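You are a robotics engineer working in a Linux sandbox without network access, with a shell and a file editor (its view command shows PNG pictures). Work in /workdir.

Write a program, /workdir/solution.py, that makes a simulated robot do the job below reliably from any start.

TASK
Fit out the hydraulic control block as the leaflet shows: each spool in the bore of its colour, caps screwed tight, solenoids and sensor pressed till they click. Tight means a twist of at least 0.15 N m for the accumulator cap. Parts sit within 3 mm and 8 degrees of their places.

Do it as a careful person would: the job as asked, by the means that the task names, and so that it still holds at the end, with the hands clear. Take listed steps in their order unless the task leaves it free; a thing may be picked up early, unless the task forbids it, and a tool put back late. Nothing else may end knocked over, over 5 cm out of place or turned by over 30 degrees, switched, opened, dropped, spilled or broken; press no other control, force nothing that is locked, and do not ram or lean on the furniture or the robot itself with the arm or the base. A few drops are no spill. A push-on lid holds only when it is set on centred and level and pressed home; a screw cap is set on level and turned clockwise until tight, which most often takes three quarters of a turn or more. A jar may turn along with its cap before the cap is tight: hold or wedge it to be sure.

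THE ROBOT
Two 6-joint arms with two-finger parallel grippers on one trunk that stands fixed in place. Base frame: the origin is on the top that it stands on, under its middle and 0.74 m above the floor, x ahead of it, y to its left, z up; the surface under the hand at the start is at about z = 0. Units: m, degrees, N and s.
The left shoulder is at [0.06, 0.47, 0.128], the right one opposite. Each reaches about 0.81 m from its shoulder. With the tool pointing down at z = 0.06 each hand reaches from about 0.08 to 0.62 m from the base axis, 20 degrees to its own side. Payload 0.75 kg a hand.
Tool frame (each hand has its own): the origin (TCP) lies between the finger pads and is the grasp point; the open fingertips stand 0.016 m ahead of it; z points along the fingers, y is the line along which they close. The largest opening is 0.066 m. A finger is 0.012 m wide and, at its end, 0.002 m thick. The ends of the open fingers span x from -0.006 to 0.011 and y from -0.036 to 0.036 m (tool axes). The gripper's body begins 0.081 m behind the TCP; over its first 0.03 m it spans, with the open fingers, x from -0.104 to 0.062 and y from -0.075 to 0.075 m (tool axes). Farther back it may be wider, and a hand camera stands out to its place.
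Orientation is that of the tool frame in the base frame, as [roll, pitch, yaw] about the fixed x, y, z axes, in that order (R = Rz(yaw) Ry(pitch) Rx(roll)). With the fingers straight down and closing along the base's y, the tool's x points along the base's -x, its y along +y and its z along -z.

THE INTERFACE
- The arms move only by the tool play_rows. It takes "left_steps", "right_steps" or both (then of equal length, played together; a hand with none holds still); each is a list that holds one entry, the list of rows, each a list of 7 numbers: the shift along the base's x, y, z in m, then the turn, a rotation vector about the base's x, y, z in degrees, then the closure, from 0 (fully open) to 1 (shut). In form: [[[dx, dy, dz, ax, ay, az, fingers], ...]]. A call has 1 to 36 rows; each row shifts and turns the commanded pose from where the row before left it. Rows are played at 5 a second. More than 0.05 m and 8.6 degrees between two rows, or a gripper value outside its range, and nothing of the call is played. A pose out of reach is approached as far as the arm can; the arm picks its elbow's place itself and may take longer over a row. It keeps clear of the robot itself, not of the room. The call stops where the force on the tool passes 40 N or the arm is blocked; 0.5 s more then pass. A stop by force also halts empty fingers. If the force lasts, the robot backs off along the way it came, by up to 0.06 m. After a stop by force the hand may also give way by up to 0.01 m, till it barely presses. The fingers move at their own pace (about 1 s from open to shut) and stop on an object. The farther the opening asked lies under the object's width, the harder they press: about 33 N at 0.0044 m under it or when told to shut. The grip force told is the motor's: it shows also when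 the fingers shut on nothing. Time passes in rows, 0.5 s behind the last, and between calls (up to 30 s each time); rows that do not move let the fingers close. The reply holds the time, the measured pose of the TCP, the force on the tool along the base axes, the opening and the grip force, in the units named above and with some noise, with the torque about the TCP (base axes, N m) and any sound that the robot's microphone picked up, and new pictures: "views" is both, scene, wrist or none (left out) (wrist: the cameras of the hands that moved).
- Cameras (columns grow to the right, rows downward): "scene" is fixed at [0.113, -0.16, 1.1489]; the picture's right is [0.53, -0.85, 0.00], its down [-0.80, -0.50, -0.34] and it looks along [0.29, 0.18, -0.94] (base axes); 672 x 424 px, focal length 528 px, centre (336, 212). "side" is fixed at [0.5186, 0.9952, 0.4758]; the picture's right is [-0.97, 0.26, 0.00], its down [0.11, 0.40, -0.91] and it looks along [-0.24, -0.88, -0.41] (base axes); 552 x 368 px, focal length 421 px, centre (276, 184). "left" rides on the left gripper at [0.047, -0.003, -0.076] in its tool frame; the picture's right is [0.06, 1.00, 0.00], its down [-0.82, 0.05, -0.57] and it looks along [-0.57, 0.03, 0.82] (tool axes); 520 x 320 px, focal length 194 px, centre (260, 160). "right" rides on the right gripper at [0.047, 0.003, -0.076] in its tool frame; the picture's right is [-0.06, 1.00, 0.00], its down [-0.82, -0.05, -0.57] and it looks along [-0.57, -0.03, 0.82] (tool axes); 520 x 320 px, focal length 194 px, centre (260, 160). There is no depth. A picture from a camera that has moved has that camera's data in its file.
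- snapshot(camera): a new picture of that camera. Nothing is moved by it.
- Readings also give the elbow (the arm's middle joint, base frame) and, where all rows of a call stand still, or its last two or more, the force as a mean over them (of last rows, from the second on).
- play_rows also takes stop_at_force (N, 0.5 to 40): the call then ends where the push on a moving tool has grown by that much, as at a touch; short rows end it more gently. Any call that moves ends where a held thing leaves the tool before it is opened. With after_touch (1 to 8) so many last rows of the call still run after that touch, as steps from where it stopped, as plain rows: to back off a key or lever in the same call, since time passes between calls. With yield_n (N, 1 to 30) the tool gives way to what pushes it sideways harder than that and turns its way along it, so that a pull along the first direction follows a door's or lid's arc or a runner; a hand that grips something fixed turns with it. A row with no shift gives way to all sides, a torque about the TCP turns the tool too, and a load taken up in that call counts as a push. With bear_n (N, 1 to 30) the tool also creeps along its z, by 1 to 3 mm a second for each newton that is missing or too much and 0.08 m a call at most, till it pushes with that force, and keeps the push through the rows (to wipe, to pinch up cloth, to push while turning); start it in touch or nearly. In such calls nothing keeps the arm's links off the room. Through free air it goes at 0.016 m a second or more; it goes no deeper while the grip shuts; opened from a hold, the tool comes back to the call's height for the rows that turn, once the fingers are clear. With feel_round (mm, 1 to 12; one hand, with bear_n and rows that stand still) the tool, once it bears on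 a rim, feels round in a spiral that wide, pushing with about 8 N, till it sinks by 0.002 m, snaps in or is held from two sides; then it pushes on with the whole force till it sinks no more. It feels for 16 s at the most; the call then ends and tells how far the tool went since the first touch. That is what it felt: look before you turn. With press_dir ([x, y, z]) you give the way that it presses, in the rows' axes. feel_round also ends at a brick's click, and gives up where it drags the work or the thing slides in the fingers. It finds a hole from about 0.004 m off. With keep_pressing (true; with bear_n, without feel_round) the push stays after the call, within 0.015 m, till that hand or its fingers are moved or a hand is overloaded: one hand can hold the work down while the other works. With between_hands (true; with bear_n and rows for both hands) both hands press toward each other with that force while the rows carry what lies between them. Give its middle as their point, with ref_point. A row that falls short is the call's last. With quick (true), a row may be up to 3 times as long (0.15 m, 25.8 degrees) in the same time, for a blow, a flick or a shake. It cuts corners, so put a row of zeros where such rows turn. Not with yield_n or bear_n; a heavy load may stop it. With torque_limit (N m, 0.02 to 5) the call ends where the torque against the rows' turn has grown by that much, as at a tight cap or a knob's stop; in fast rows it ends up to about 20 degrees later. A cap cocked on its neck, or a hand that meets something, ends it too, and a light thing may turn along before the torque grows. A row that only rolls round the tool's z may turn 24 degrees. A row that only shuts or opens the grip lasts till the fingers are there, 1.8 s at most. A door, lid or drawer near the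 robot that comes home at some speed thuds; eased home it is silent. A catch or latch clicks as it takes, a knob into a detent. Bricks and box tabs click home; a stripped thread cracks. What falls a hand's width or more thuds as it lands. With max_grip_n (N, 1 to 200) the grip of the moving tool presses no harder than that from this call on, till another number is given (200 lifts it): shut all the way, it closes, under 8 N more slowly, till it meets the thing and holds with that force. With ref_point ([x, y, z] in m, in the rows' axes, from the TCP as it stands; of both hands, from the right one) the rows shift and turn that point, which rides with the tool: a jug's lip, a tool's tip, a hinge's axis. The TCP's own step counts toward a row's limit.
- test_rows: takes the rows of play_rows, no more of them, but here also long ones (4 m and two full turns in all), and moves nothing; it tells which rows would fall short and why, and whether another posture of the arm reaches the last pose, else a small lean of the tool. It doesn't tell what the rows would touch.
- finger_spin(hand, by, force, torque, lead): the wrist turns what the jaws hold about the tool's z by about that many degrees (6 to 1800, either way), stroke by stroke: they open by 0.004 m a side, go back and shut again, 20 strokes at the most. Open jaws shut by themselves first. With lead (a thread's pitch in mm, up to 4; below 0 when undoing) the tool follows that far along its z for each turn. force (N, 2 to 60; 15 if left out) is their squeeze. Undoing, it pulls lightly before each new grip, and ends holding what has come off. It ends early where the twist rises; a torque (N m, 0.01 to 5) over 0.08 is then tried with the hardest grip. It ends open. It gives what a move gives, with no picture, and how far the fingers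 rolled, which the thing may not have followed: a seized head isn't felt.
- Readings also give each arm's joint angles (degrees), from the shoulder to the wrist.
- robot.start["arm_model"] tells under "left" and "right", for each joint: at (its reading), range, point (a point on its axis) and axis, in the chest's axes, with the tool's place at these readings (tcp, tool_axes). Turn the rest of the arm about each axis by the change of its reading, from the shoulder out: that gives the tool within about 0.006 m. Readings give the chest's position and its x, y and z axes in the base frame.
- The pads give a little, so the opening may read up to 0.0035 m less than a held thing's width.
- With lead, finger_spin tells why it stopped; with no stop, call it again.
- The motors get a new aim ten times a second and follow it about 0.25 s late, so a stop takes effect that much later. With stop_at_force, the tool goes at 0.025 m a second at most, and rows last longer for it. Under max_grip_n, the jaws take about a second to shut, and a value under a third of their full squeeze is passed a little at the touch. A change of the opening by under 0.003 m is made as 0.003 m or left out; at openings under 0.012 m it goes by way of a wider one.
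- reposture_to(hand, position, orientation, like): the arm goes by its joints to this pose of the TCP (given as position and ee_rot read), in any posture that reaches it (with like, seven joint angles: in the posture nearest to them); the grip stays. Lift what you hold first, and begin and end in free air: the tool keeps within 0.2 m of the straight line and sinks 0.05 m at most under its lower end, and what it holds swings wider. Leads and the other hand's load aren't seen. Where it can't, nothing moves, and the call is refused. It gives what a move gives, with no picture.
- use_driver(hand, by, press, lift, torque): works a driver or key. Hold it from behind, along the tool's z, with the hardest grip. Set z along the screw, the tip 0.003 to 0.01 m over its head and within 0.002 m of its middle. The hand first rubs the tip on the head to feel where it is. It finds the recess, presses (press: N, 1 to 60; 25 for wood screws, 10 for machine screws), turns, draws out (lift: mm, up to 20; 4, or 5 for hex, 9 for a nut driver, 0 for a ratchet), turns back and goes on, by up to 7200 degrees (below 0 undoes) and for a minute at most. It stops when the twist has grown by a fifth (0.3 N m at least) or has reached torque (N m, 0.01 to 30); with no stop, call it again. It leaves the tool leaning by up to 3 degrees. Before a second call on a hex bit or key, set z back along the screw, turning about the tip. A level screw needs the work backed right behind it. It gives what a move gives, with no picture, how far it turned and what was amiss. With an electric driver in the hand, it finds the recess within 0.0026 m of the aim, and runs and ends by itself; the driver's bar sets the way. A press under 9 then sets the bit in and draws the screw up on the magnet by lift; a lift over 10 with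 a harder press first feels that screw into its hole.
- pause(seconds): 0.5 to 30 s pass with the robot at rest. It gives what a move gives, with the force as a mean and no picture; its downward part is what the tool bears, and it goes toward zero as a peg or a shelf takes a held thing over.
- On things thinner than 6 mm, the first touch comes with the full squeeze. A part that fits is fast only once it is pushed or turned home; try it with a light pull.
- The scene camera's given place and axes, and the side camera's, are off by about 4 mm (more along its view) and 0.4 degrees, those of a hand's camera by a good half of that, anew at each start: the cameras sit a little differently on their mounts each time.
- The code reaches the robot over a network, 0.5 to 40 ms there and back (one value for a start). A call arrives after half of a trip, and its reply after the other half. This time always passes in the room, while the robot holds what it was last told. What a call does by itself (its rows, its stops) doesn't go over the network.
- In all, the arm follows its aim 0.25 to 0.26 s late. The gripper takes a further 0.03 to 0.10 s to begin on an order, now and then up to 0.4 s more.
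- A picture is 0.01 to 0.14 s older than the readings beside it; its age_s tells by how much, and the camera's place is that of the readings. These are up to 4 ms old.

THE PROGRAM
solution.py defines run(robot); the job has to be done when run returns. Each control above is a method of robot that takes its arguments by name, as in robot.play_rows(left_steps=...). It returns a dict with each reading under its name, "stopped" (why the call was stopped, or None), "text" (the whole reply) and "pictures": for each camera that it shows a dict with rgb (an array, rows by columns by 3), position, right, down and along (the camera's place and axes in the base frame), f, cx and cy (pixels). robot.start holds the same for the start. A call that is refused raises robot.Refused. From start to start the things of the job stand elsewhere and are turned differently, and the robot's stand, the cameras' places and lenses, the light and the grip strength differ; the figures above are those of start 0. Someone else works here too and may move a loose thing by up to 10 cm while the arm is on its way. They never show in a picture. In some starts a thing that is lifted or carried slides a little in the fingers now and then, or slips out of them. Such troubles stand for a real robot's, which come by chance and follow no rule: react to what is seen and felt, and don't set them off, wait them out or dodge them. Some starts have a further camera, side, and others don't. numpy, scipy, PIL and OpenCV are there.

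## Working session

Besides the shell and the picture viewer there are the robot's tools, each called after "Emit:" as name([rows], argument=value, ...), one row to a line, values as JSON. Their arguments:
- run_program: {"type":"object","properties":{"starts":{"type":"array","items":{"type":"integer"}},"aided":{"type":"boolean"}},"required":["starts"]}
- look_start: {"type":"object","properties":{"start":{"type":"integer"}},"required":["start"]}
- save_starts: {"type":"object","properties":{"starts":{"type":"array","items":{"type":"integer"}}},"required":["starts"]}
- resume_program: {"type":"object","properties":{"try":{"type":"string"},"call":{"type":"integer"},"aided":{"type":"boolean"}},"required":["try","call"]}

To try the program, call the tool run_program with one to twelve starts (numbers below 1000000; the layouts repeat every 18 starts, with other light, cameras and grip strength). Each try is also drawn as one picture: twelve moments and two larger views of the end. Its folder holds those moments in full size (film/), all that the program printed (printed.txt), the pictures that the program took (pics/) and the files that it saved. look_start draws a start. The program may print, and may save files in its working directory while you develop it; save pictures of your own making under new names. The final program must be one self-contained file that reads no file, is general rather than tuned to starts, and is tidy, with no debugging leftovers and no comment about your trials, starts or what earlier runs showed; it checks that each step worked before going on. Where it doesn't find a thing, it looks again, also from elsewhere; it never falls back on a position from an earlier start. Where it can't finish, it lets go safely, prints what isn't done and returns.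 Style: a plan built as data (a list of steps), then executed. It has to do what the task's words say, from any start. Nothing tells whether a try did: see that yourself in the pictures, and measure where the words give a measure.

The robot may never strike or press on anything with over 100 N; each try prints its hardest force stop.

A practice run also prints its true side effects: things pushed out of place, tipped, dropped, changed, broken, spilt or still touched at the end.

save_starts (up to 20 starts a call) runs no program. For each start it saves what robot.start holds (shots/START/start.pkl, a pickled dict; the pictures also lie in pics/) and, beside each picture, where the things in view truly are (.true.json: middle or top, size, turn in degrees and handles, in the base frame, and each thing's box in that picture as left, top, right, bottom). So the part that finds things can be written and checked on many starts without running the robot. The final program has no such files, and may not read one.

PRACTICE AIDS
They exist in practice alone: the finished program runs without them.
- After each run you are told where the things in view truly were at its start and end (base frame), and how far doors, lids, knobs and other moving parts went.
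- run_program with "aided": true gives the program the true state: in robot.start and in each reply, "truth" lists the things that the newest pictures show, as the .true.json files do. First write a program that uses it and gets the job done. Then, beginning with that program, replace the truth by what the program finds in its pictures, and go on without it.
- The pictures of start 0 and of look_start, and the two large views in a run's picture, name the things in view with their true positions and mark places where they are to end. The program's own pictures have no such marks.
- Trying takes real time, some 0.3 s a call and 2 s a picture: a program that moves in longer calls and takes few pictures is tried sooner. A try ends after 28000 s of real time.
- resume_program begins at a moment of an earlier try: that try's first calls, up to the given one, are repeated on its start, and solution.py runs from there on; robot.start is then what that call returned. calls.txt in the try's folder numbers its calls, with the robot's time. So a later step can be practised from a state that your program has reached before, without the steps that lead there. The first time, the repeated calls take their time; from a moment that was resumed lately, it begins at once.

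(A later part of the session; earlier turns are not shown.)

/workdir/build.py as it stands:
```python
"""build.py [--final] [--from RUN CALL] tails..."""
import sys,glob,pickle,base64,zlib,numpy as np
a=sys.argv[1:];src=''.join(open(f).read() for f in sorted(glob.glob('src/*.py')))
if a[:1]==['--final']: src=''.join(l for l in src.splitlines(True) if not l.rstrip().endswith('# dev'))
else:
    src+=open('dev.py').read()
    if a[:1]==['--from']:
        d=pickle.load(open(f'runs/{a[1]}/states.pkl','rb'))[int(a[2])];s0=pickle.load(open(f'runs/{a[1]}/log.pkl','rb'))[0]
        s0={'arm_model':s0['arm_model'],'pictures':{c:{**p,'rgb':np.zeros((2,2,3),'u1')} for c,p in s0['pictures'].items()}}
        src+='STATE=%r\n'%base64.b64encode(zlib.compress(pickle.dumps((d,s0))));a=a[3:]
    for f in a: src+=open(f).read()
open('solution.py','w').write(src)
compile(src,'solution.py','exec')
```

```bash
cd /workdir; python3 build.py --final; sed -n 1,500p solution.py
```

```text
"""Fits out the hydraulic control block in the order of its leaflet."""
from dataclasses import dataclass, replace
from functools import cached_property
from itertools import product

import cv2
import numpy as np
from scipy.optimize import least_squares
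from scipy.spatial.transform import Rotation

MM = 1e-3
DEG = np.pi / 180
UP = np.array([0.0, 0.0, 1.0])
HANDS = ("left", "right")


# ---------------------------------------------------------------- geometry

def rot_y(angle):
    c, s = np.cos(angle), np.sin(angle)
    return np.array([[c, 0, s], [0, 1, 0], [-s, 0, c]])


def rot_z(angle):
    c, s = np.cos(angle), np.sin(angle)
    return np.array([[c, -s, 0], [s, c, 0], [0, 0, 1]])


def from_rotvec(vector):
    return cv2.Rodrigues(np.asarray(vector, float))[0]


def to_rotvec(matrix):
    return Rotation.from_matrix(matrix).as_rotvec()


def unit(vector):
    return np.asarray(vector, float) / np.linalg.norm(vector)


def heading(angle):
    return np.array([np.cos(angle), np.sin(angle), 0.0])


def tool_axes(azimuth, tilt=0.0):
    """Fingers down, the hand camera facing `azimuth`, the fingertips swung that way by `tilt`."""
    return rot_z(azimuth) @ rot_y(-tilt) @ np.diag([-1.0, 1.0, -1.0])


class Kinematics:
    """A six-joint arm with a spherical wrist, measured from the robot's own arm model."""

    def __init__(self, model, chest):
        used = [0, 1, 3, 4, 5, 6]
        points, axes = np.array(model["point"])[used], np.array(model["axis"])[used]
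        self.shoulder = points[1] + np.round(chest, 3)
        side = np.sign(axes[0, 2])
        self.signs = np.array([side, 1, 1, side, 1, side])
        self.upper = np.linalg.norm(points[2] - points[1])
        self.fore = np.linalg.norm(points[4] - points[2])
        self.tool = np.linalg.norm(np.array(model["tcp"]) - points[4])
        self.crank = np.arccos((points[2] - points[1])[2] / self.upper)
        lean = np.sign((points[2] - points[1]) @ heading(np.radians(model["at"][0]) * side))
        self.crank = lean * self.crank - np.radians(model["at"][1])

    def chain(self, q):
        """Elbow, wrist and TCP positions and the tool's axes."""
        q = q * self.signs
        waist = rot_z(q[0])
        elbow = self.shoulder + (waist @ rot_y(q[1] + self.crank))[:, 2] * self.upper
        forearm = waist @ rot_y(q[1] + q[2])
        wrist = elbow + forearm[:, 2] * self.fore
        axes = forearm @ rot_z(q[3]) @ rot_y(q[4]) @ rot_z(q[5])
        return elbow, wrist, wrist + axes[:, 2] * self.tool, axes

    def forward(self, q):
        return self.chain(q)[2:]

    def inverse(self, position, axes):
        """The elbow-up joint angles for a pose, or None if it is too far."""
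        w = position - self.tool * axes[:, 2] - self.shoulder
        radius, a, b = np.hypot(w[0], w[1]), self.upper, self.fore
        cosine = (w @ w - a * a - b * b) / (2 * a * b)
        if abs(cosine) > 1:
            return None
        bend = np.arccos(cosine)
        q0 = np.arctan2(w[1], w[0])
        q1 = np.arctan2(radius, w[2]) - np.arctan2(b * np.sin(bend), a + b * cosine) - self.crank
        q2 = bend + self.crank
        m = (rot_z(q0) @ rot_y(q1 + q2)).T @ axes
        wrist = np.arctan2(m[1, 2], m[0, 2]), np.arccos(np.clip(m[2, 2], -1, 1)), np.arctan2(m[2, 1], -m[2, 0])
        return np.array([q0, q1, q2, *wrist]) * self.signs


@dataclass(eq=False)
class View:
    """A picture with its camera's place; the columns of `axes` are right, down and along."""
    rgb: np.ndarray
    position: np.ndarray
    axes: np.ndarray
    f: float
    centre: np.ndarray
    hand: str = None
    joints: np.ndarray = None
    gap: float = None
    free: np.ndarray = None
    labels: np.ndarray = None

    @classmethod
    def of(cls, picture):
        axes = Rotation.from_matrix(np.array([picture[k] for k in ("right", "down", "along")]).T).as_matrix()
        return cls(np.asarray(picture["rgb"]), np.array(picture["position"], float), axes, picture["f"],
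                   np.array([picture["cx"], picture["cy"]]) - 0.5)

    def project(self, points):
        local = (np.asarray(points) - self.position) @ self.axes
        depth = local[..., 2:]
        return np.where(depth > 0.01, self.f * local[..., :2] / np.maximum(depth, 0.01) + self.centre, -1e4)

    def rays(self, pixels):
        flat = (np.asarray(pixels, float) - self.centre) / self.f
        return np.concatenate([flat, np.ones_like(flat[..., :1])], -1) @ self.axes.T

    def on_plane(self, pixels, height):
        rays = self.rays(pixels)
        return self.position + rays * ((height - self.position[2]) / np.minimum(rays[..., 2:], -1e-6))

    def sees(self, pixels):
        """Which pixels lie in the picture and are not hidden by the fingers."""
        free = np.ones(self.rgb.shape[:2], np.uint8) if self.free is None else self.free.astype(np.uint8)
        return sample(free, pixels, cv2.INTER_NEAREST, cv2.BORDER_CONSTANT) > 0


def clearance(mask):
    """How many pixels away from each pixel the nearest one of the mask is."""
    return cv2.distanceTransform(np.uint8(mask == 0), cv2.DIST_L2, 5)


def sample(image, pixels, how=cv2.INTER_LINEAR, border=cv2.BORDER_REPLICATE):
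    """The image's values at an array of (column, row) positions."""
    grid = np.asarray(pixels, np.float32)
    flat = grid.reshape(-1, grid.shape[-2], 2) if grid.ndim > 2 else grid.reshape(1, -1, 2)
    return cv2.remap(image, flat, None, how, borderMode=border).reshape(grid.shape[:-1] + image.shape[2:])


# ---------------------------------------------------------------- the block

BLOCK_TOP = 76 * MM
BLOCK_HALF = np.array([55, 105]) * MM
RING_RADIUS = 17 * MM
COLOURS = ("red", "green", "blue", "gold")
# Each bore's place on the top and the radius of its mouth, in mm.
LAYOUT = {"red": (27.5, 75, 9.5), "green": (27.5, 25, 9.5), "blue": (27.5, -25, 9.5), "gold": (27.5, -75, 9.5),
          "left accumulator": (-27.5, 75, 13.5), "strainer": (-27.5, 25, 11.5), "sensor": (-27.5, -25, 6.5),
          "right accumulator": (-27.5, -75, 13.5)}
BORES = {name: np.array([x * MM, y * MM, BLOCK_TOP]) for name, (x, y, _) in LAYOUT.items()}


def on_block(block, local):
    """Base coordinates of points given in the frame of a block that stands at (x, y, yaw)."""
    return np.asarray(local) @ rot_z(block[2]).T + [block[0], block[1], 0]


def ground_under(point):
    return BLOCK_TOP if point[2] > 0.8 * BLOCK_TOP else 0.0


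def ring_tints(rgb):
    """How strongly each pixel shows the red, green, blue and gold of the rings."""
    r, g, b = np.moveaxis(rgb.astype(np.float32), -1, 0)
    tints = [r - np.maximum(g, b) - 0.7 * np.abs(g - b), g - np.maximum(r, b), b - np.maximum(r, g),
             np.minimum(r, g) - b - 0.7 * np.abs(r - g)]
    return [np.clip((t - 12) / 25, 0, 1) for t in tints]


def ring_scores(view, xs, ys):
    """For each colour, how well a ring centred on each grid point fits the picture."""
    step = xs[1] - xs[0]
    grid = np.stack([*np.meshgrid(xs, ys, indexing="ij"), np.full((len(xs), len(ys)), BLOCK_TOP)], -1)
    pixels = view.project(grid)
    seen = view.sees(pixels)
    span = np.arange(-26 * MM, 26.1 * MM, step)
    radius = np.hypot(*np.meshgrid(span, span))
    band = (np.abs(radius - RING_RADIUS) < 2.6 * MM).astype(np.float32)
    rest = ((radius < 12 * MM) | ((radius > 22 * MM) & (radius < 26 * MM))).astype(np.float32)
    kernel = band / band.sum() - 1.5 * rest / rest.sum()
    return [cv2.filter2D(sample(t, pixels) * seen, -1, kernel) for t in ring_tints(view.rgb)]


def find_block(view):
    """The block's (x, y, yaw) from its row of coloured rings, or None if they don't show."""
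    step = 2 * MM
    xs, ys = np.arange(0.1, 0.7, step), np.arange(-0.4, 0.4, step)
    scores = [np.clip(cv2.dilate(s, np.ones((3, 3))), 0, 0.4) for s in ring_scores(view, xs, ys)]
    best = (0, None)
    for yaw in np.arange(-180, 180, 2) * DEG:
        shifts = [on_block((0, 0, yaw), BORES[c])[:2] / step for c in COLOURS]
        stack = np.array([cv2.warpAffine(s, np.float32([[1, 0, -dy], [0, 1, -dx]]), s.shape[::-1])
                          for s, (dx, dy) in zip(scores, shifts)])
        total = np.sqrt(stack).sum(0)
        i, j = np.unravel_index(total.argmax(), total.shape)
        if total[i, j] > best[0] and (stack[:, i, j] > 0.08).sum() >= 3:
            best = (total[i, j], np.array([xs[i], ys[j], yaw]))
    return best[1]


def ring_centres(view, block):
    """(block point, pixel) for the middle of each ring that shows near where it is expected."""
    step = 1.5 * MM
    xs, ys = (np.arange(-0.15, 0.15, step) + c for c in block[:2])
    found = []
    for colour, score in zip(COLOURS, ring_scores(view, xs, ys)):
        x, y, _ = on_block(block, BORES[colour])
        score = score * (np.hypot(*np.meshgrid(xs - x, ys - y, indexing="ij")) < 0.05)
        i, j = np.unravel_index(score.argmax(), score.shape)
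        if score[i, j] > 0.22:
            found.append((BORES[colour], view.project([xs[i], ys[j], BLOCK_TOP])))
    return found


def block_edges(view, block, reach):
    """Points of the rings and of the top's outline with the pixels where they show.

    Each is looked for across its line, up to `reach` from where it is expected.
    Returns block points, pixels, the lines' normals in the picture and weights."""
    angles = np.arange(0, 360, 9) * DEG
    radial = np.stack([np.cos(angles), np.sin(angles), 0 * angles], -1)
    points = [BORES[c] + RING_RADIUS * radial for c in COLOURS]
    normals = [radial] * 4
    for axis in (0, 1):
        along = np.arange(-BLOCK_HALF[1 - axis] + 0.01, BLOCK_HALF[1 - axis] - 0.009, 0.005)
        for sign in (-1, 1):
            side = np.full((len(along), 3), BLOCK_TOP)
            side[:, axis], side[:, 1 - axis] = sign * BLOCK_HALF[axis], along
            points.append(side)
            normals.append(np.tile(sign * np.eye(3)[axis], (len(along), 1)))
    points, normals = np.vstack(points), np.vstack(normals)
    step, half = 0.2 * MM, 16
    offsets = np.arange(-round(reach / step) - half, round(reach / step) + half + 1) * step
    pixels = view.project(on_block(block, points[:, None] + offsets[:, None] * normals[:, None]))
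    seen = view.sees(pixels).all(1)
    rgb = sample(view.rgb.astype(np.float32), pixels)
    tints = ring_tints(rgb)
    span = np.arange(-half, half + 1) * step
    ridge = np.exp(-0.5 * (span / (1.5 * MM)) ** 2) * (1 - (span / (1.5 * MM)) ** 2)
    ridge -= ridge.mean()
    edge = -span * np.exp(-0.5 * (span / (0.7 * MM)) ** 2)
    kept = []
    for i in np.flatnonzero(seen):
        ring = i // len(angles)
        kernel = -ridge if ring < 4 else edge
        response = np.correlate(rgb[i].min(1), kernel / np.abs(kernel).sum() * 2)
        k = response.argmax()
        if not 0 < k < len(response) - 1 or response[k] < 20:
            continue
        if ring < 4 and tints[ring][i, k + half] < 0.3:
            continue
        a, b, c = response[k - 1:k + 2]
        offset = offsets[k + half] + step * 0.5 * (a - c) / (a - 2 * b + c)
        spot = points[i] + offset * normals[i]
        here, beside = view.project(on_block(block, [spot, spot + MM * np.cross(UP, normals[i])]))
        tangent = unit(beside - here)
        kept.append([*points[i], *here, tangent[1], -tangent[0], 1.0 if ring < 4 else 0.4])
    kept = np.array(kept).reshape(-1, 8)
    return kept[:, :3], kept[:, 3:5], kept[:, 5:7], kept[:, 7]


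# ---------------------------------------------------------------- calibration

class Calibration:
    """Where an arm and its camera truly are.

    The errors are the joints' offsets, the shift and turn of the camera's mount, and the shift and tilt of the arm's foot."""
    SPREAD = np.array([2.5 * DEG] * 6 + [2.5 * MM] * 3 + [0.25 * DEG] * 3 + [3 * MM, 3 * MM, 1.2 * MM] + [0.35 * DEG] * 2)

    def __init__(self, kinematics, tool_pose, view):
        position, axes = tool_pose
        self.kinematics = kinematics
        self.mount = axes.T @ (view.position - position), axes.T @ view.axes
        self.set(np.zeros(len(self.SPREAD)))

    def set(self, errors):
        self.errors = errors
        self.tilt = from_rotvec([*errors[15:], 0])
        self.shift = errors[12:15] + self.kinematics.shoulder - self.tilt @ self.kinematics.shoulder

    def chain(self, joints):
        """The true elbow, wrist and TCP positions and the tool's axes at these joint readings."""
        *points, axes = self.kinematics.chain(joints + self.errors[:6])
        return *(np.array(points) @ self.tilt.T + self.shift), self.tilt @ axes

    def tool(self, joints):
        return self.chain(joints)[2:]

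    def joints(self, position, axes):
        """The joint readings that put the tool at a true pose, or None."""
        q = self.kinematics.inverse((position - self.shift) @ self.tilt, self.tilt.T @ axes)
        return None if q is None else q - self.errors[:6]

    def camera(self, position, axes):
        return (position + axes @ (self.mount[0] + self.errors[6:9]),
                axes @ self.mount[1] @ from_rotvec(self.errors[9:12]))

    def locate(self, view):
        view.position, view.axes = self.camera(*self.tool(view.joints))
        return view

    def prepare(self, view, margin=2.5):
        """Gives a hand camera's view its true place and masks the fingers, with a margin in pixels."""
        view.free = finger_mask(view, *self.camera(np.zeros(3), np.eye(3)), margin)
        return self.locate(view)


@dataclass
class Fix:
    """A camera's pose in the block's frame as one picture shows it; `root` weighs a miss of that pose."""
    view: View
    position: np.ndarray
    axes: np.ndarray
    root: np.ndarray


def resect(view, block, points, pixels, normals, weights, noise):
    """Fits the camera's pose to block points that show at the given pixels, across the given normals."""
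    back = rot_z(-block[2])
    position, axes = back @ (view.position - [block[0], block[1], 0]), back @ view.axes
    loose = np.diag([1 / 0.05 ** 2] * 3 + [1 / 0.2 ** 2] * 3)
    for width in (30, 10, 4, 2, 2, 2):
        arms = points - position
        local = arms @ axes
        flat = local[:, :2] / local[:, 2:]
        miss = ((view.f * flat + view.centre - pixels) * normals).sum(1)
        slope = np.c_[normals, -(normals * flat).sum(1)] * view.f / local[:, 2:] @ axes.T
        jacobian = np.c_[-slope, np.cross(slope, arms)]
        trust = (weights / noise) ** 2 / (1 + (miss / noise / width) ** 2)
        information = jacobian.T * trust @ jacobian + loose
        step = -np.linalg.solve(information, jacobian.T @ (trust * miss))
        position, axes = position + step[:3], from_rotvec(step[3:]) @ axes
    reading = np.diag([(0.2 * MM) ** 2] * 3 + [(0.05 * DEG) ** 2] * 3)
    root = np.linalg.cholesky(np.linalg.inv(np.linalg.inv(information) + reading)).T
    return Fix(view, position, axes, root)


def rough_fix(view, block):
    found = ring_centres(view, block)
    if len(found) < 3:
        return None
    points, pixels = (np.repeat(column, 2, axis=0) for column in zip(*found))
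    return resect(view, block, points, pixels, np.tile(np.eye(2), (len(found), 1)), 1.0, 1.5)


def fine_fix(view, block, reach=2.5 * MM):
    edges = block_edges(view, block, reach)
    return resect(view, block, *edges, 0.3) if len(edges[0]) >= 30 else None


def adjust(calibrations, block, fixes):
    """Fits both arms' errors and the block's pose to the fixes. Returns that pose and each fix's miss."""
    spread = np.r_[Calibration.SPREAD, Calibration.SPREAD, 0.02, 0.02, 5 * DEG]

    def unpack(x):
        for hand, errors in zip(HANDS, np.split((x * spread)[:-3], 2)):
            calibrations[hand].set(errors)
        return block + (x * spread)[-3:]

    def misses(x):
        *middle, yaw = unpack(x)
        back, rows = rot_z(-yaw), []
        for fix in fixes:
            view = calibrations[fix.view.hand].locate(fix.view)
            turn = cv2.Rodrigues(back @ view.axes @ fix.axes.T)[0].ravel()
            rows.append(fix.root @ np.r_[back @ (view.position - [*middle, 0]) - fix.position, turn])
        return np.array(rows)

    x = np.r_[calibrations["left"].errors, calibrations["right"].errors, 0, 0, 0] / spread
    for width in (1000, 10, 4):
        trust = 1 / np.sqrt(1 + (misses(x) ** 2).sum(1, keepdims=True) / width ** 2)
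        x = least_squares(lambda y: np.r_[(misses(y) * trust).ravel(), y], x, max_nfev=4).x
    return unpack(x), np.linalg.norm(misses(x), axis=1)


def calibrate(calibrations, block, views):
    """Calibrates the arms on pictures of the block. Returns its pose, the fixes and their misses."""
    for measure, margin in ((rough_fix, 6), (rough_fix, 6), (lambda v, b: fine_fix(v, b, 4 * MM), 10), (fine_fix, 5)):
        fixes = [measure(calibrations[view.hand].prepare(view, margin), block) for view in views]
        fixes = [fix for fix in fixes if fix is not None]
        if not fixes:
            return block, [], np.zeros(0)
        block, misses = adjust(calibrations, block, fixes)
    return block, fixes, misses


# ---------------------------------------------------------------- room and hand

@dataclass
class Solid:
    """A box whose edges along its z are rounded; rounded all the way it is a cylinder."""
    centre: np.ndarray
    axes: np.ndarray
    half: np.ndarray
    rounding: float = 0.0

    @classmethod
    def standing(cls, x, y, yaw, half, height, rounding=0.0):
        return cls(np.array([x, y, height / 2]), rot_z(yaw), np.array([*half, height / 2]), rounding)

    def distance(self, points):
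        local = np.abs((points - self.centre) @ self.axes) - self.half
        x, y, z = local[..., 0] + self.rounding, local[..., 1] + self.rounding, local[..., 2]
        side = np.hypot(np.maximum(x, 0), np.maximum(y, 0)) + np.minimum(np.maximum(x, y), 0) - self.rounding
        return np.hypot(np.maximum(side, 0), np.maximum(z, 0)) + np.minimum(np.maximum(side, z), 0)

    def lattice(self, step):
        """Points all over the box."""
        spans = [np.linspace(-h, h, int(np.ceil(2 * h / step)) + 1) for h in self.half]
        local = np.stack(np.meshgrid(*spans), -1).reshape(-1, 3)
        return local[(np.abs(local) > self.half - 1e-9).any(1)] @ self.axes.T + self.centre


# Whatever lies on the bench or on the block is lower than this.
CLUTTER_HEIGHT = 55 * MM
CLUTTER = Solid.standing(0.4, 0, 0, (1, 1), CLUTTER_HEIGHT)


def tool_box(low, high):
    low, high = np.array(low) * MM, np.array(high) * MM
    return Solid((low + high) / 2, np.eye(3), (high - low) / 2).lattice(13 * MM)


# A finger's sections in the tool frame: z, its two ends in x, its inner and outer face beyond half the opening.
FINGER = np.array([[16, -3, 9, 0, 2.5], [8, -6, 10, 1, 4.5], [0, -9, 12, 2, 7], [-10, -14, 14, 3, 11],
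                   [-20, -19, 18, 4, 15], [-32, -24, 22, 6, 20], [-45, -29, 27, 7, 25], [-60, -26, 26, 7, 25]]) * MM
HAND_BODY = np.vstack([tool_box((-25, -75, -100), (25, 75, -72)), tool_box((-40, -25, -130), (30, 25, -100)),
                       tool_box((40, -12, -90), (63, 12, -66)), tool_box((-112, -23, -130), (-55, 23, -91))])
PAD = np.array([3, 0, 16]) * MM


def finger_points(gap, side):
    return np.array([[x, side * (gap / 2 + y), z] for z, back, front, inner, outer in FINGER
                     for x in np.linspace(back, front, 2 + int((front - back) / 0.008)) for y in (inner, outer)])


def hand_shape(gap, load=None):
    """Points of the hand and of a part that it holds, in the tool frame, and how much room each needs around it."""
    fingers = np.vstack([finger_points(gap, side) for side in (-1, 1)])
    carried = np.zeros((0, 3)) if load is None else load.rims()
    needs = np.r_[(PAD[2] - fingers[:, 2]) * 0.03, np.full(len(HAND_BODY), 5 * MM), np.zeros(len(carried))]
    return np.vstack([fingers, HAND_BODY, carried]), needs


def room_for(points, needs, solids, enough=0.04):
    """The least room left between the points and the solids or the bench, up to `enough`."""
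    middle = (points.min(0) + points.max(0)) / 2
    reach = np.linalg.norm(points - middle, axis=1).max() + needs.max()
    least = min(enough, (points[:, 2] - needs).min())
    for solid in solids:
        if solid.distance(middle) < reach + least:
            least = min(least, (solid.distance(points) - needs).min())
    return least


def finger_mask(view, offset, axes, margin):
    """The pixels that the fingers leave free for a camera at this place in the tool frame."""
    own = View(view.rgb, offset, axes, view.f, view.centre)
    mask = np.zeros(view.rgb.shape[:2], np.uint8)
    for side in (-1, 1):
        points = finger_points(view.gap, side)
        for z0, z1 in zip(FINGER[:-1, 0], FINGER[1:, 0]):
            piece = own.project(points[(points[:, 2] <= z0) & (points[:, 2] >= z1)])
            cv2.fillConvexPoly(mask, cv2.convexHull(piece.round().astype(np.int32)), 1)
        foot = own.project(points[points[:, 2] <= -45 * MM])
        foot = np.vstack([foot, foot + [0, 400], foot + [side * 400, 200]])
        cv2.fillConvexPoly(mask, cv2.convexHull(foot.round().astype(np.int32)), 1)
    return clearance(mask) > margin


def covered(view, solids):
    """The pixels in which one of the solids stands."""
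    mask = np.zeros(view.rgb.shape[:2], np.uint8)
    for solid in solids:
        pixels = view.project(solid.lattice(max(solid.half.max() / 4, 0.01)))
        pixels = pixels[pixels[:, 0] > -9999]
        if len(pixels) > 2:
            cv2.fillConvexPoly(mask, cv2.convexHull(pixels.round().astype(np.int32)), 1)
    return mask > 0


def blocked(starts, ends, solids):
    """Which of the straight lines between these points run through one of the solids."""
    points = np.linspace(starts, ends, 24)
    return np.min([solid.distance(points) for solid in solids], 0).min(0) < 0

# ---------------------------------------------------------------- the arms

OPENING = 66 * MM
ROW_SHIFT, ROW_TURN, MOST_ROWS = 0.045, 8 * DEG, 36
FOOT_ZONE = 0.2, 0.16  # radius and height round an arm's foot, where the robot may refuse a posture
LOWEST, HIGHEST = np.array([[-60, -60, 26, -110, 12, -165], [72, 66, 160, 110, 120, 165]]) * DEG  # easy joint angles
STIFFNESS = np.array([200, 190, 300, 100, 200, 6.4])  # of the joints, in N m per radian
```

```bash
cd /workdir; sed -n 500,920p solution.py
```

```text
class Trouble(Exception):
    """Something didn't go as it should."""


class NoWay(Trouble):
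    """An arm has no free way to where it should go."""


class Missing(Trouble):
    """The fingers don't meet a part in the bore where it should be."""


def closure_for(gap):
    return float(np.clip(1 - gap / OPENING, 0, 1))


def ramp(start, end, step=0.3 * DEG):
    return list(np.linspace(start, end, int(np.abs(end - start).max() / step) + 2)[1:])


class Link:
    """The robot, its newest reply and the sounds that it has heard."""

    def __init__(self, robot):
        self.robot, self.reply, self.heard = robot, robot.start, ""

    def call(self, control, **arguments):
        try:
            reply = getattr(self.robot, control)(**arguments)
        except self.robot.Refused as refusal:
            raise Trouble(f"{control} was refused: {refusal}") from None
        if "left_position" in reply:
            self.reply = reply
        self.heard += str(reply.get("heard", ""))
        return reply


class Arm:
    """One arm, moved by its true poses. Joint angles are always those that the motors read.

    `command` is the pose that the motors were last told, or None where a stop has left it unknown.
    `load` is the part that the hand has taken, in the tool frame."""

    def __init__(self, link, hand):
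        self.link, self.hand = link, hand
        start = link.reply
        self.kinematics = Kinematics(start["arm_model"][hand], start["chest position"])
        self.calibration = Calibration(self.kinematics, self.reading, View.of(start["pictures"][hand]))
        self.command, self.closure, self.load = None, 0.0, None

    def read(self, name):
        return self.link.reply[f"{self.hand}_{name}"]

    @property
    def reading(self):
        return np.array(self.read("position")), Rotation.from_euler("xyz", self.read("ee_rot"), True).as_matrix()

    @property
    def joints(self):
        return self.kinematics.inverse(*self.reading)

    @property
    def pose(self):
        return self.calibration.tool(self.joints)

    @property
    def gap(self):
        return self.read("finger_gap")

    @property
    def twist(self):
        return abs(self.read("ft_torque") @ self.reading[1][:, 2])

    def place(self, point, q=None):
        """Where a point of the tool frame is."""
        position, axes = self.calibration.tool(self.joints if q is None else q)
        return position + axes @ point

    def holds(self, held):
        return self.closure == 1 and -4 * MM < self.gap - held.span < 1.5 * MM

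    def radius(self, point):
        return np.hypot(*(point - self.kinematics.shoulder)[:2])

    def solve(self, position, axes, nearest=FOOT_ZONE[0]):
        """Joint angles for a true pose that the arm takes with ease, or None."""
        q = self.calibration.joints(position, axes)
        if q is None or (q < LOWEST).any() or (q > HIGHEST).any():
            return None
        _, wrist, tool, _ = self.kinematics.chain(q)
        return q if self.radius(wrist) > 0.17 and (self.radius(tool) > nearest or tool[2] > FOOT_ZONE[1]) else None

    def line(self, start, end, step):
        """Joint angles along the straight line between two true poses, or None."""
        turn = to_rotvec(end[1] @ start[1].T)
        count = int(max(np.linalg.norm(end[0] - start[0]) / step, np.linalg.norm(turn) / (150 * DEG * step))) + 1
        path = [self.calibration.joints(start[0] + (end[0] - start[0]) * t, from_rotvec(turn * t) @ start[1])
                for t in np.arange(1, count + 1) / count]
        return None if any(q is None for q in path) else path

    def rows(self, path, stretch=1):
        """Rows that take the command through the given joint angles. They are rounded as the robot would round them."""
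        rows = []
        for position, axes in map(self.kinematics.forward, path):
            shift, turn = position - self.command[0], to_rotvec(axes @ self.command[1].T)
            count = int(max(np.linalg.norm(shift) / ROW_SHIFT, np.linalg.norm(turn) / ROW_TURN) / stretch) + 1
            shift, turn = np.round(shift / count, 4), np.round(turn / count / DEG, 2)
            rows += [[*shift.tolist(), *turn.tolist(), self.closure]] * count
            self.command = self.command[0] + count * shift, from_rotvec(count * turn * DEG) @ self.command[1]
        return rows

    def play(self, rows, **options):
        """Plays rows and tells whether they ran to their end."""
        for first in range(0, len(rows), MOST_ROWS):
            reply = self.link.call("play_rows", **{f"{self.hand}_steps": [rows[first:first + MOST_ROWS]]}, **options)
            if reply["stopped"] or any("out of reach" in key for key in reply):
                self.command = None
                return False
        return True

    def still(self, count=1):
        return [[0.0] * 6 + [self.closure]] * count

    def lag(self, q, way):
        """How far the joints stay beyond their command after moving up (way 1) or down (-1), or at rest (0)."""
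        _, wrist, position, _ = self.kinematics.chain(q)
        inner, outer = self.radius(wrist), self.radius(position)
        sag = [0, 2.6 * inner + 0.85 * outer - 0.3, 0.42,
               -0.5 * np.sin(q[3]) * np.sin(q[4]) * np.sin(q[1] + q[2]), 0.65 * (outer - inner), 0]
        friction = [0.17, 0.25 + 1.7 * inner, 0.47, 0.15, 0.3, 0.15]
        return (np.array(sag) - way * np.array(friction)) * DEG

    def leading(self, path):
        """Commands that run ahead of a path by the joints' lag, and one that then holds its end."""
        commands, last, way = [], self.joints, np.zeros(6)
        for q in path:
            moves = np.abs(q - last) > 0.06 * DEG
            way, last = np.where(moves, np.sign(q - last), way), np.where(moves, q, last)
            commands.append(q - self.lag(q, way))
        return commands + [commands[-1], path[-1] - self.lag(path[-1], 0)]

    def follow(self, path):
        """Goes through joint angles, and slows down before the end so as not to swing past it."""
        if self.command is None:
            self.take_command()
        *_, before, end = self.joints, *path
        halvings = np.arange(1, np.log2(max(np.abs(end - before).max() / (0.07 * DEG), 1)) / 1.3)
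        path = [*path[:-1], *(end + (before - end) * 0.4 ** k for k in halvings), end]
        if not self.play(self.rows(self.leading(path))):
            reason = self.link.reply["stopped"]
            raise Trouble(f"the {self.hand} arm was {reason}") if reason else NoWay(f"the {self.hand} arm fell short")

    def admits(self, path):
        """Asks the robot whether the hand may come from above and go through these joint angles."""
        if self.command is None:
            self.take_command()
        command, above = self.command, self.raised(path[0], 0.2)[-1]
        rows = self.rows(self.leading([*np.linspace(self.joints, above, 6)[1:], *path]), 10)
        self.command = command
        return not any("fall short" in key for key in self.link.call("test_rows", **{f"{self.hand}_steps": [rows]}))

    def glide(self, start, end, step=6 * MM):
        """Follows the straight line between two true poses."""
        path = self.line(start, end, step)
        if path is None:
            raise Trouble(f"the {self.hand} arm can't reach that far")
        self.follow(path)

    def swung(self, q, point, height):
        """The posture in which the shoulder alone has brought a point of the tool frame to a height, and that point."""
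        for _ in range(3):
            place = self.place(point, q)
            q = q + np.eye(6)[1] * (place[2] - height) / self.radius(place)
        return q, place

    def swing(self, point, height):
        """Moves the shoulder alone, which keeps the other joints just where their friction holds them."""
        self.follow(ramp(self.joints, self.swung(self.joints, point, height)[0]))

    def press(self, q, point, force):
        """Goes to a posture in which a point of the tool frame touches something, and pushes it straight down."""
        levers = np.array([self.place(point, q + step) - self.place(point, q) for step in np.eye(6) * MM])[:, 2] / MM
        self.follow(ramp(self.joints, q) + ramp(q, q - force * levers / STIFFNESS))

    def rolled(self, q, angle):
        """The posture with the tool rolled to this angle, which grows clockwise as the wrist sees it."""
        return np.r_[q[:5], angle * self.kinematics.signs[5]]

    def centre(self, point, target):
        """Nudges the wrist till a swing of the shoulder would bring a point of the tool frame to the target."""
        for _ in range(4):
            q = self.joints
            place, *beside = (self.swung(q + step, point, target[2])[1][:2] for step in (0, *np.eye(6)[3:5] * DEG))
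            if np.linalg.norm(place - target[:2]) < 0.5 * MM:
                break
            turns = np.linalg.solve((beside - place).T, target[:2] - place)
            self.follow([q + np.clip(turns, -2, 2) @ np.eye(6)[3:5] * DEG * 0.85])

    def back_off(self, shift):
        """Shifts the tool from wherever it is commanded to."""
        self.play([[*(shift / 4).tolist(), 0.0, 0.0, 0.0, self.closure]] * 4)
        self.command = None

    def take_command(self):
        """Holds the present pose by an absolute order, so that the command is known again."""
        position, axes = self.kinematics.forward(self.joints - self.lag(self.joints, 0))
        position, angles = position.round(4), Rotation.from_matrix(axes).as_euler("xyz", True).round(1)
        self.link.call("reposture_to", hand=self.hand, position=position.tolist(), orientation=angles.tolist(),
                       like=list(self.read("joint angles")))
        self.command = position, Rotation.from_euler("xyz", angles, True).as_matrix()

    def room(self, q, shape, solids, enough=0.04):
        """The room left around the hand, shaped as given, and the forearm."""
        elbow, wrist, position, axes = self.calibration.chain(q)
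        links = np.vstack([np.linspace(elbow, wrist, 8), np.linspace(wrist, position - 0.145 * axes[:, 2], 3)])
        return min(room_for(shape[0] @ axes.T + position, shape[1], solids, enough),
                   room_for(links, np.full(len(links), 40 * MM), solids, enough))

    def raised(self, q, height):
        """A way up from a posture until the TCP is that high: straight if it can be, or else by the shoulder alone."""
        position, axes = self.calibration.tool(q)
        if position[2] >= height:
            return [q]
        top = position + UP * (height - position[2]), axes
        if self.solve(*top) is not None:
            return [q] + (self.line((position, axes), top, 0.025) or [])
        end = self.swung(q, np.zeros(3), height)[0]
        return [q] + ramp(q, end, 2.5 * DEG) * bool(self.radius(position) > FOOT_ZONE[0] and end[1] > LOWEST[1])

    def route(self, goal, shape, solids, clutter, margin):
        """The lowest free way from here to the goal that crosses over the clutter, or None."""
        start = self.joints
        ends = [min(margin, room - 0.3 * abs(room) - MM) for room in (self.room(q, shape, solids) for q in (start, goal))]
        for height in (0.09, 0.11, 0.13, 0.15, 0.17, 0.2, 0.24, 0.28, 0.33):
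            up, down = self.raised(start, height), self.raised(goal, height)[::-1]
            count = int(np.max(np.abs(down[0] - up[-1]) / [4, 4, 5, 7, 7, 7]) / DEG) + 1
            across = np.linspace(up[-1], down[0], 2 * count + 1)
            legs = (across, solids + clutter, margin), (up[1:], solids, ends[0]), (down[:-1], solids, ends[1])
            if all(self.room(q, shape, near, margin) >= least for leg, near, least in legs for q in leg):
                return up[1:] + list(across[2::2]) + down[1:]
        return None

    def grip(self, gap, **options):
        if closure_for(gap) != self.closure:
            self.closure = closure_for(gap)
            self.play(self.still(2), **options)

    def look(self):
        reply = self.link.call("snapshot", camera=self.hand)
        view = View.of(reply["pictures"][self.hand])
        view.hand, view.joints, view.gap = self.hand, self.joints, self.gap
        return self.calibration.prepare(view)

    def aim(self, point, azimuth, tilt, distance, row=70):
        """The tool pose that shows a point at the given row of the picture's middle column."""
        axes = tool_axes(azimuth, tilt)
        offset, camera = self.calibration.camera(np.zeros(3), axes)
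        return point - distance * camera @ unit([0, (row - 160) / 194, 1]) - offset, axes

# ---------------------------------------------------------------- the parts

@dataclass(frozen=True)
class Kind:
    """A turned part. Its sections, from the foot that goes into the bore, are (length, radius, colour) in mm.

    `grip` is how far over the foot the fingertips take it and `entry` how deep they may put it in. One that stays in
    sight ends `seat` deep. `ends` is the colour in which its upper faces mirror the light, and one that `lies` is no good at standing."""
    name: str
    grip: float
    entry: float
    sections: tuple
    seat: float = None
    ends: str = None
    lies: bool = False

    @cached_property
    def steps(self):
        """Where the sections begin and end, from the middle."""
        ends = np.cumsum([0] + [s[0] for s in self.sections]) * MM
        return ends - ends[-1] / 2

    @cached_property
    def radii(self):
        return np.array([s[1] for s in self.sections]) * MM

    @property
    def length(self):
        return 2 * self.steps[-1]

    @property
    def radius(self):
        return self.radii.max()

    @property
    def width(self):
        """The width between the fingertips."""
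        return 2 * self.radii[np.searchsorted(self.steps, self.grip - self.length / 2) - 1]

    @property
    def colours(self):
        return [section[2] for section in self.sections] + [self.ends] * (self.ends is not None)

    @property
    def reversible(self):
        return self.sections == self.sections[::-1]

    @property
    def resting_axes(self):
        """The ways it can stand, and ways it can lie."""
        standing = [UP] + [-UP] * (not self.reversible)
        return standing, [heading(a) for a in np.arange(0, 180 * len(standing), 22.5) * DEG]


KINDS = {kind.name: kind for kind in (
    Kind("accumulator spring", 13.5 * MM, 10 * MM, ((22, 10, "orange"),)),
    Kind("piston", 11 * MM, 9 * MM, ((6.5, 11.5, "steel"), (3, 11.5, "black"), (6.5, 11.5, "steel")), ends="bright"),
    Kind("cap", 11.5 * MM, 2 * MM, ((6, 11, "steel"), (13.3, 15, "grey"), (0.7, 14.3, "grey")), seat=6.5 * MM, ends="pale"),
    Kind("valve spring", 12.5 * MM, 10 * MM, ((20, 7, "wire"),)),
    *(Kind(f"{colour} spool", 18 * MM, 11 * MM, ((34, 7.5, colour),)) for colour in COLOURS),
    Kind("solenoid", 25 * MM, 7 * MM, ((9.5, 7.5, "steel"), (29, 14, "gold"), (5, 13.5, "black"), (9.5, 6, "black")),
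         seat=8 * MM, lies=True),
    Kind("strainer", 22 * MM, 11 * MM, ((3, 9.5, "bright"), (20, 9.5, "mesh"), (13, 9.5, "white")), seat=22 * MM),
    Kind("sensor", 26 * MM, 13 * MM, ((14, 4.75, "gold"), (5, 9.5, "gold"), (15, 8.5, "teal"), (7, 6, "teal")),
         seat=14 * MM, lies=True))}


def frame_about(axis):
    """Some axes whose z is the given one; unless that is upright, their y is level."""
    y = unit(np.cross(UP, axis) if abs(axis[2]) < 0.99 else np.cross(axis, [1.0, 0, 0]))
    return np.stack([np.cross(y, axis), y, axis], 1)


@dataclass(eq=False)
class Part:
    """A part at a place. Its axis points from its foot to its head."""
    kind: Kind
    centre: np.ndarray
    axis: np.ndarray

    @classmethod
    def resting(cls, kind, x, y, axis, ground=0.0):
        part = cls(kind, np.array([x, y, 0.0]), np.asarray(axis, float))
        part.centre[2] = ground + part.depth(part.axis[2])
        return part

    @classmethod
    def entered(cls, kind, mouth, depth):
        return cls(kind, mouth + UP * (kind.length / 2 - depth), UP)

    @property
    def endwise(self):
        """Whether a part that is given in the tool frame is held by its ends."""
        return abs(self.axis[1]) > 0.7

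    @property
    def span(self):
        """The width between the fingertips of a part that is given in the tool frame."""
        return self.kind.length if self.endwise else self.kind.width

    def depth(self, rise):
        """How far the part reaches below its middle when its axis rises by this much."""
        rise = np.asarray(rise)[..., None]
        ends = np.maximum(-rise * self.kind.steps[:-1], -rise * self.kind.steps[1:])
        return (ends + self.kind.radii * np.sqrt(np.maximum(1 - rise ** 2, 0))).max(-1)

    def point(self, height):
        """The point of the axis at a height over the foot."""
        return self.centre + (height - self.kind.length / 2) * self.axis

    def moved(self, position, axes):
        """The part in the base frame, if it is given in a frame with this pose."""
        return Part(self.kind, position + axes @ self.centre, axes @ self.axis)

    def seen_from(self, position, axes):
        return Part(self.kind, (self.centre - position) @ axes, self.axis @ axes)

    def solids(self):
        steps, axes = self.kind.steps, frame_about(self.axis)
        return [Solid(self.centre + self.axis * (a + b) / 2, axes, np.array([r, r, (b - a) / 2]), r)
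                for a, b, r in zip(steps, steps[1:], self.kind.radii)]

    def meets(self, other):
        """Whether the other part's middle lies in this one, so that both can only be one and the same."""
        return min(solid.distance(other.centre) for solid in self.solids()) < 0.5 * other.kind.radius

    def rims(self):
        """Points round the ends of the sections."""
        ring = np.array([heading(a) for a in np.arange(0, 360, 45) * DEG])
        return np.vstack([(ring * s.half[0] + end * s.half * UP) @ s.axes.T + s.centre for s in self.solids() for end in (-1, 1)])

    def cast(self, origin, rays, swell=0.0):
        """How many ray lengths away each ray meets the part (inf if it doesn't), on which section, and if on an end."""
        start = origin - self.centre
        z0, dz = start @ self.axis, rays @ self.axis + 1e-12
        a, b = (rays * rays).sum(-1) - dz * dz + 1e-12, rays @ start - z0 * dz
        steps, radii = self.kind.steps[:, None], self.kind.radii[:, None] + swell
        square = b * b - a * (start @ start - z0 * z0 - radii ** 2)
        root, low, high = np.sqrt(np.maximum(square, 0)), (steps[:-1] - swell - z0) / dz, (steps[1:] + swell - z0) / dz
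        wall, end = (-b - root) / a, np.minimum(low, high)
        enter, leave = np.maximum(wall, end), np.minimum((-b + root) / a, np.maximum(low, high))
        enter = np.where((square > 0) & (enter < leave), enter, np.inf)
        section = enter.argmin(0)
        return enter.min(0), section, (end > wall)[section, np.arange(len(rays))]

# ---------------------------------------------------------------- colours

BENCH_RGB = np.array([112.0, 124.0, 119.0])
LABELS = ("hidden", "bench", "tray", "white", "grey", "rough", "black", "red", "orange", "gold", "green", "teal", "blue")
HIDDEN, BENCH, TRAY, WHITE, GREY, ROUGH, BLACK = range(7)
# For each vivid colour: the range of its hue in degrees and the least strength of its tint.
HUES = {"red": (-14, 25, 80), "orange": (-50, -14, 100), "gold": (-105, -50, 100), "green": (-158, -115, 75),
        "teal": (-200, -158, 75), "blue": (80, 140, 75)}


def shades(rgb):
    """Red and blue against green in thousandths, and the log of the brightness against the bench's."""
    total = rgb.sum(-1) + 30
    return (1000 * (rgb[..., 0] - rgb[..., 1]) / total, 1000 * (rgb[..., 2] - rgb[..., 1]) / total,
            np.log(total / float(BENCH_RGB.sum() + 30)))
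```

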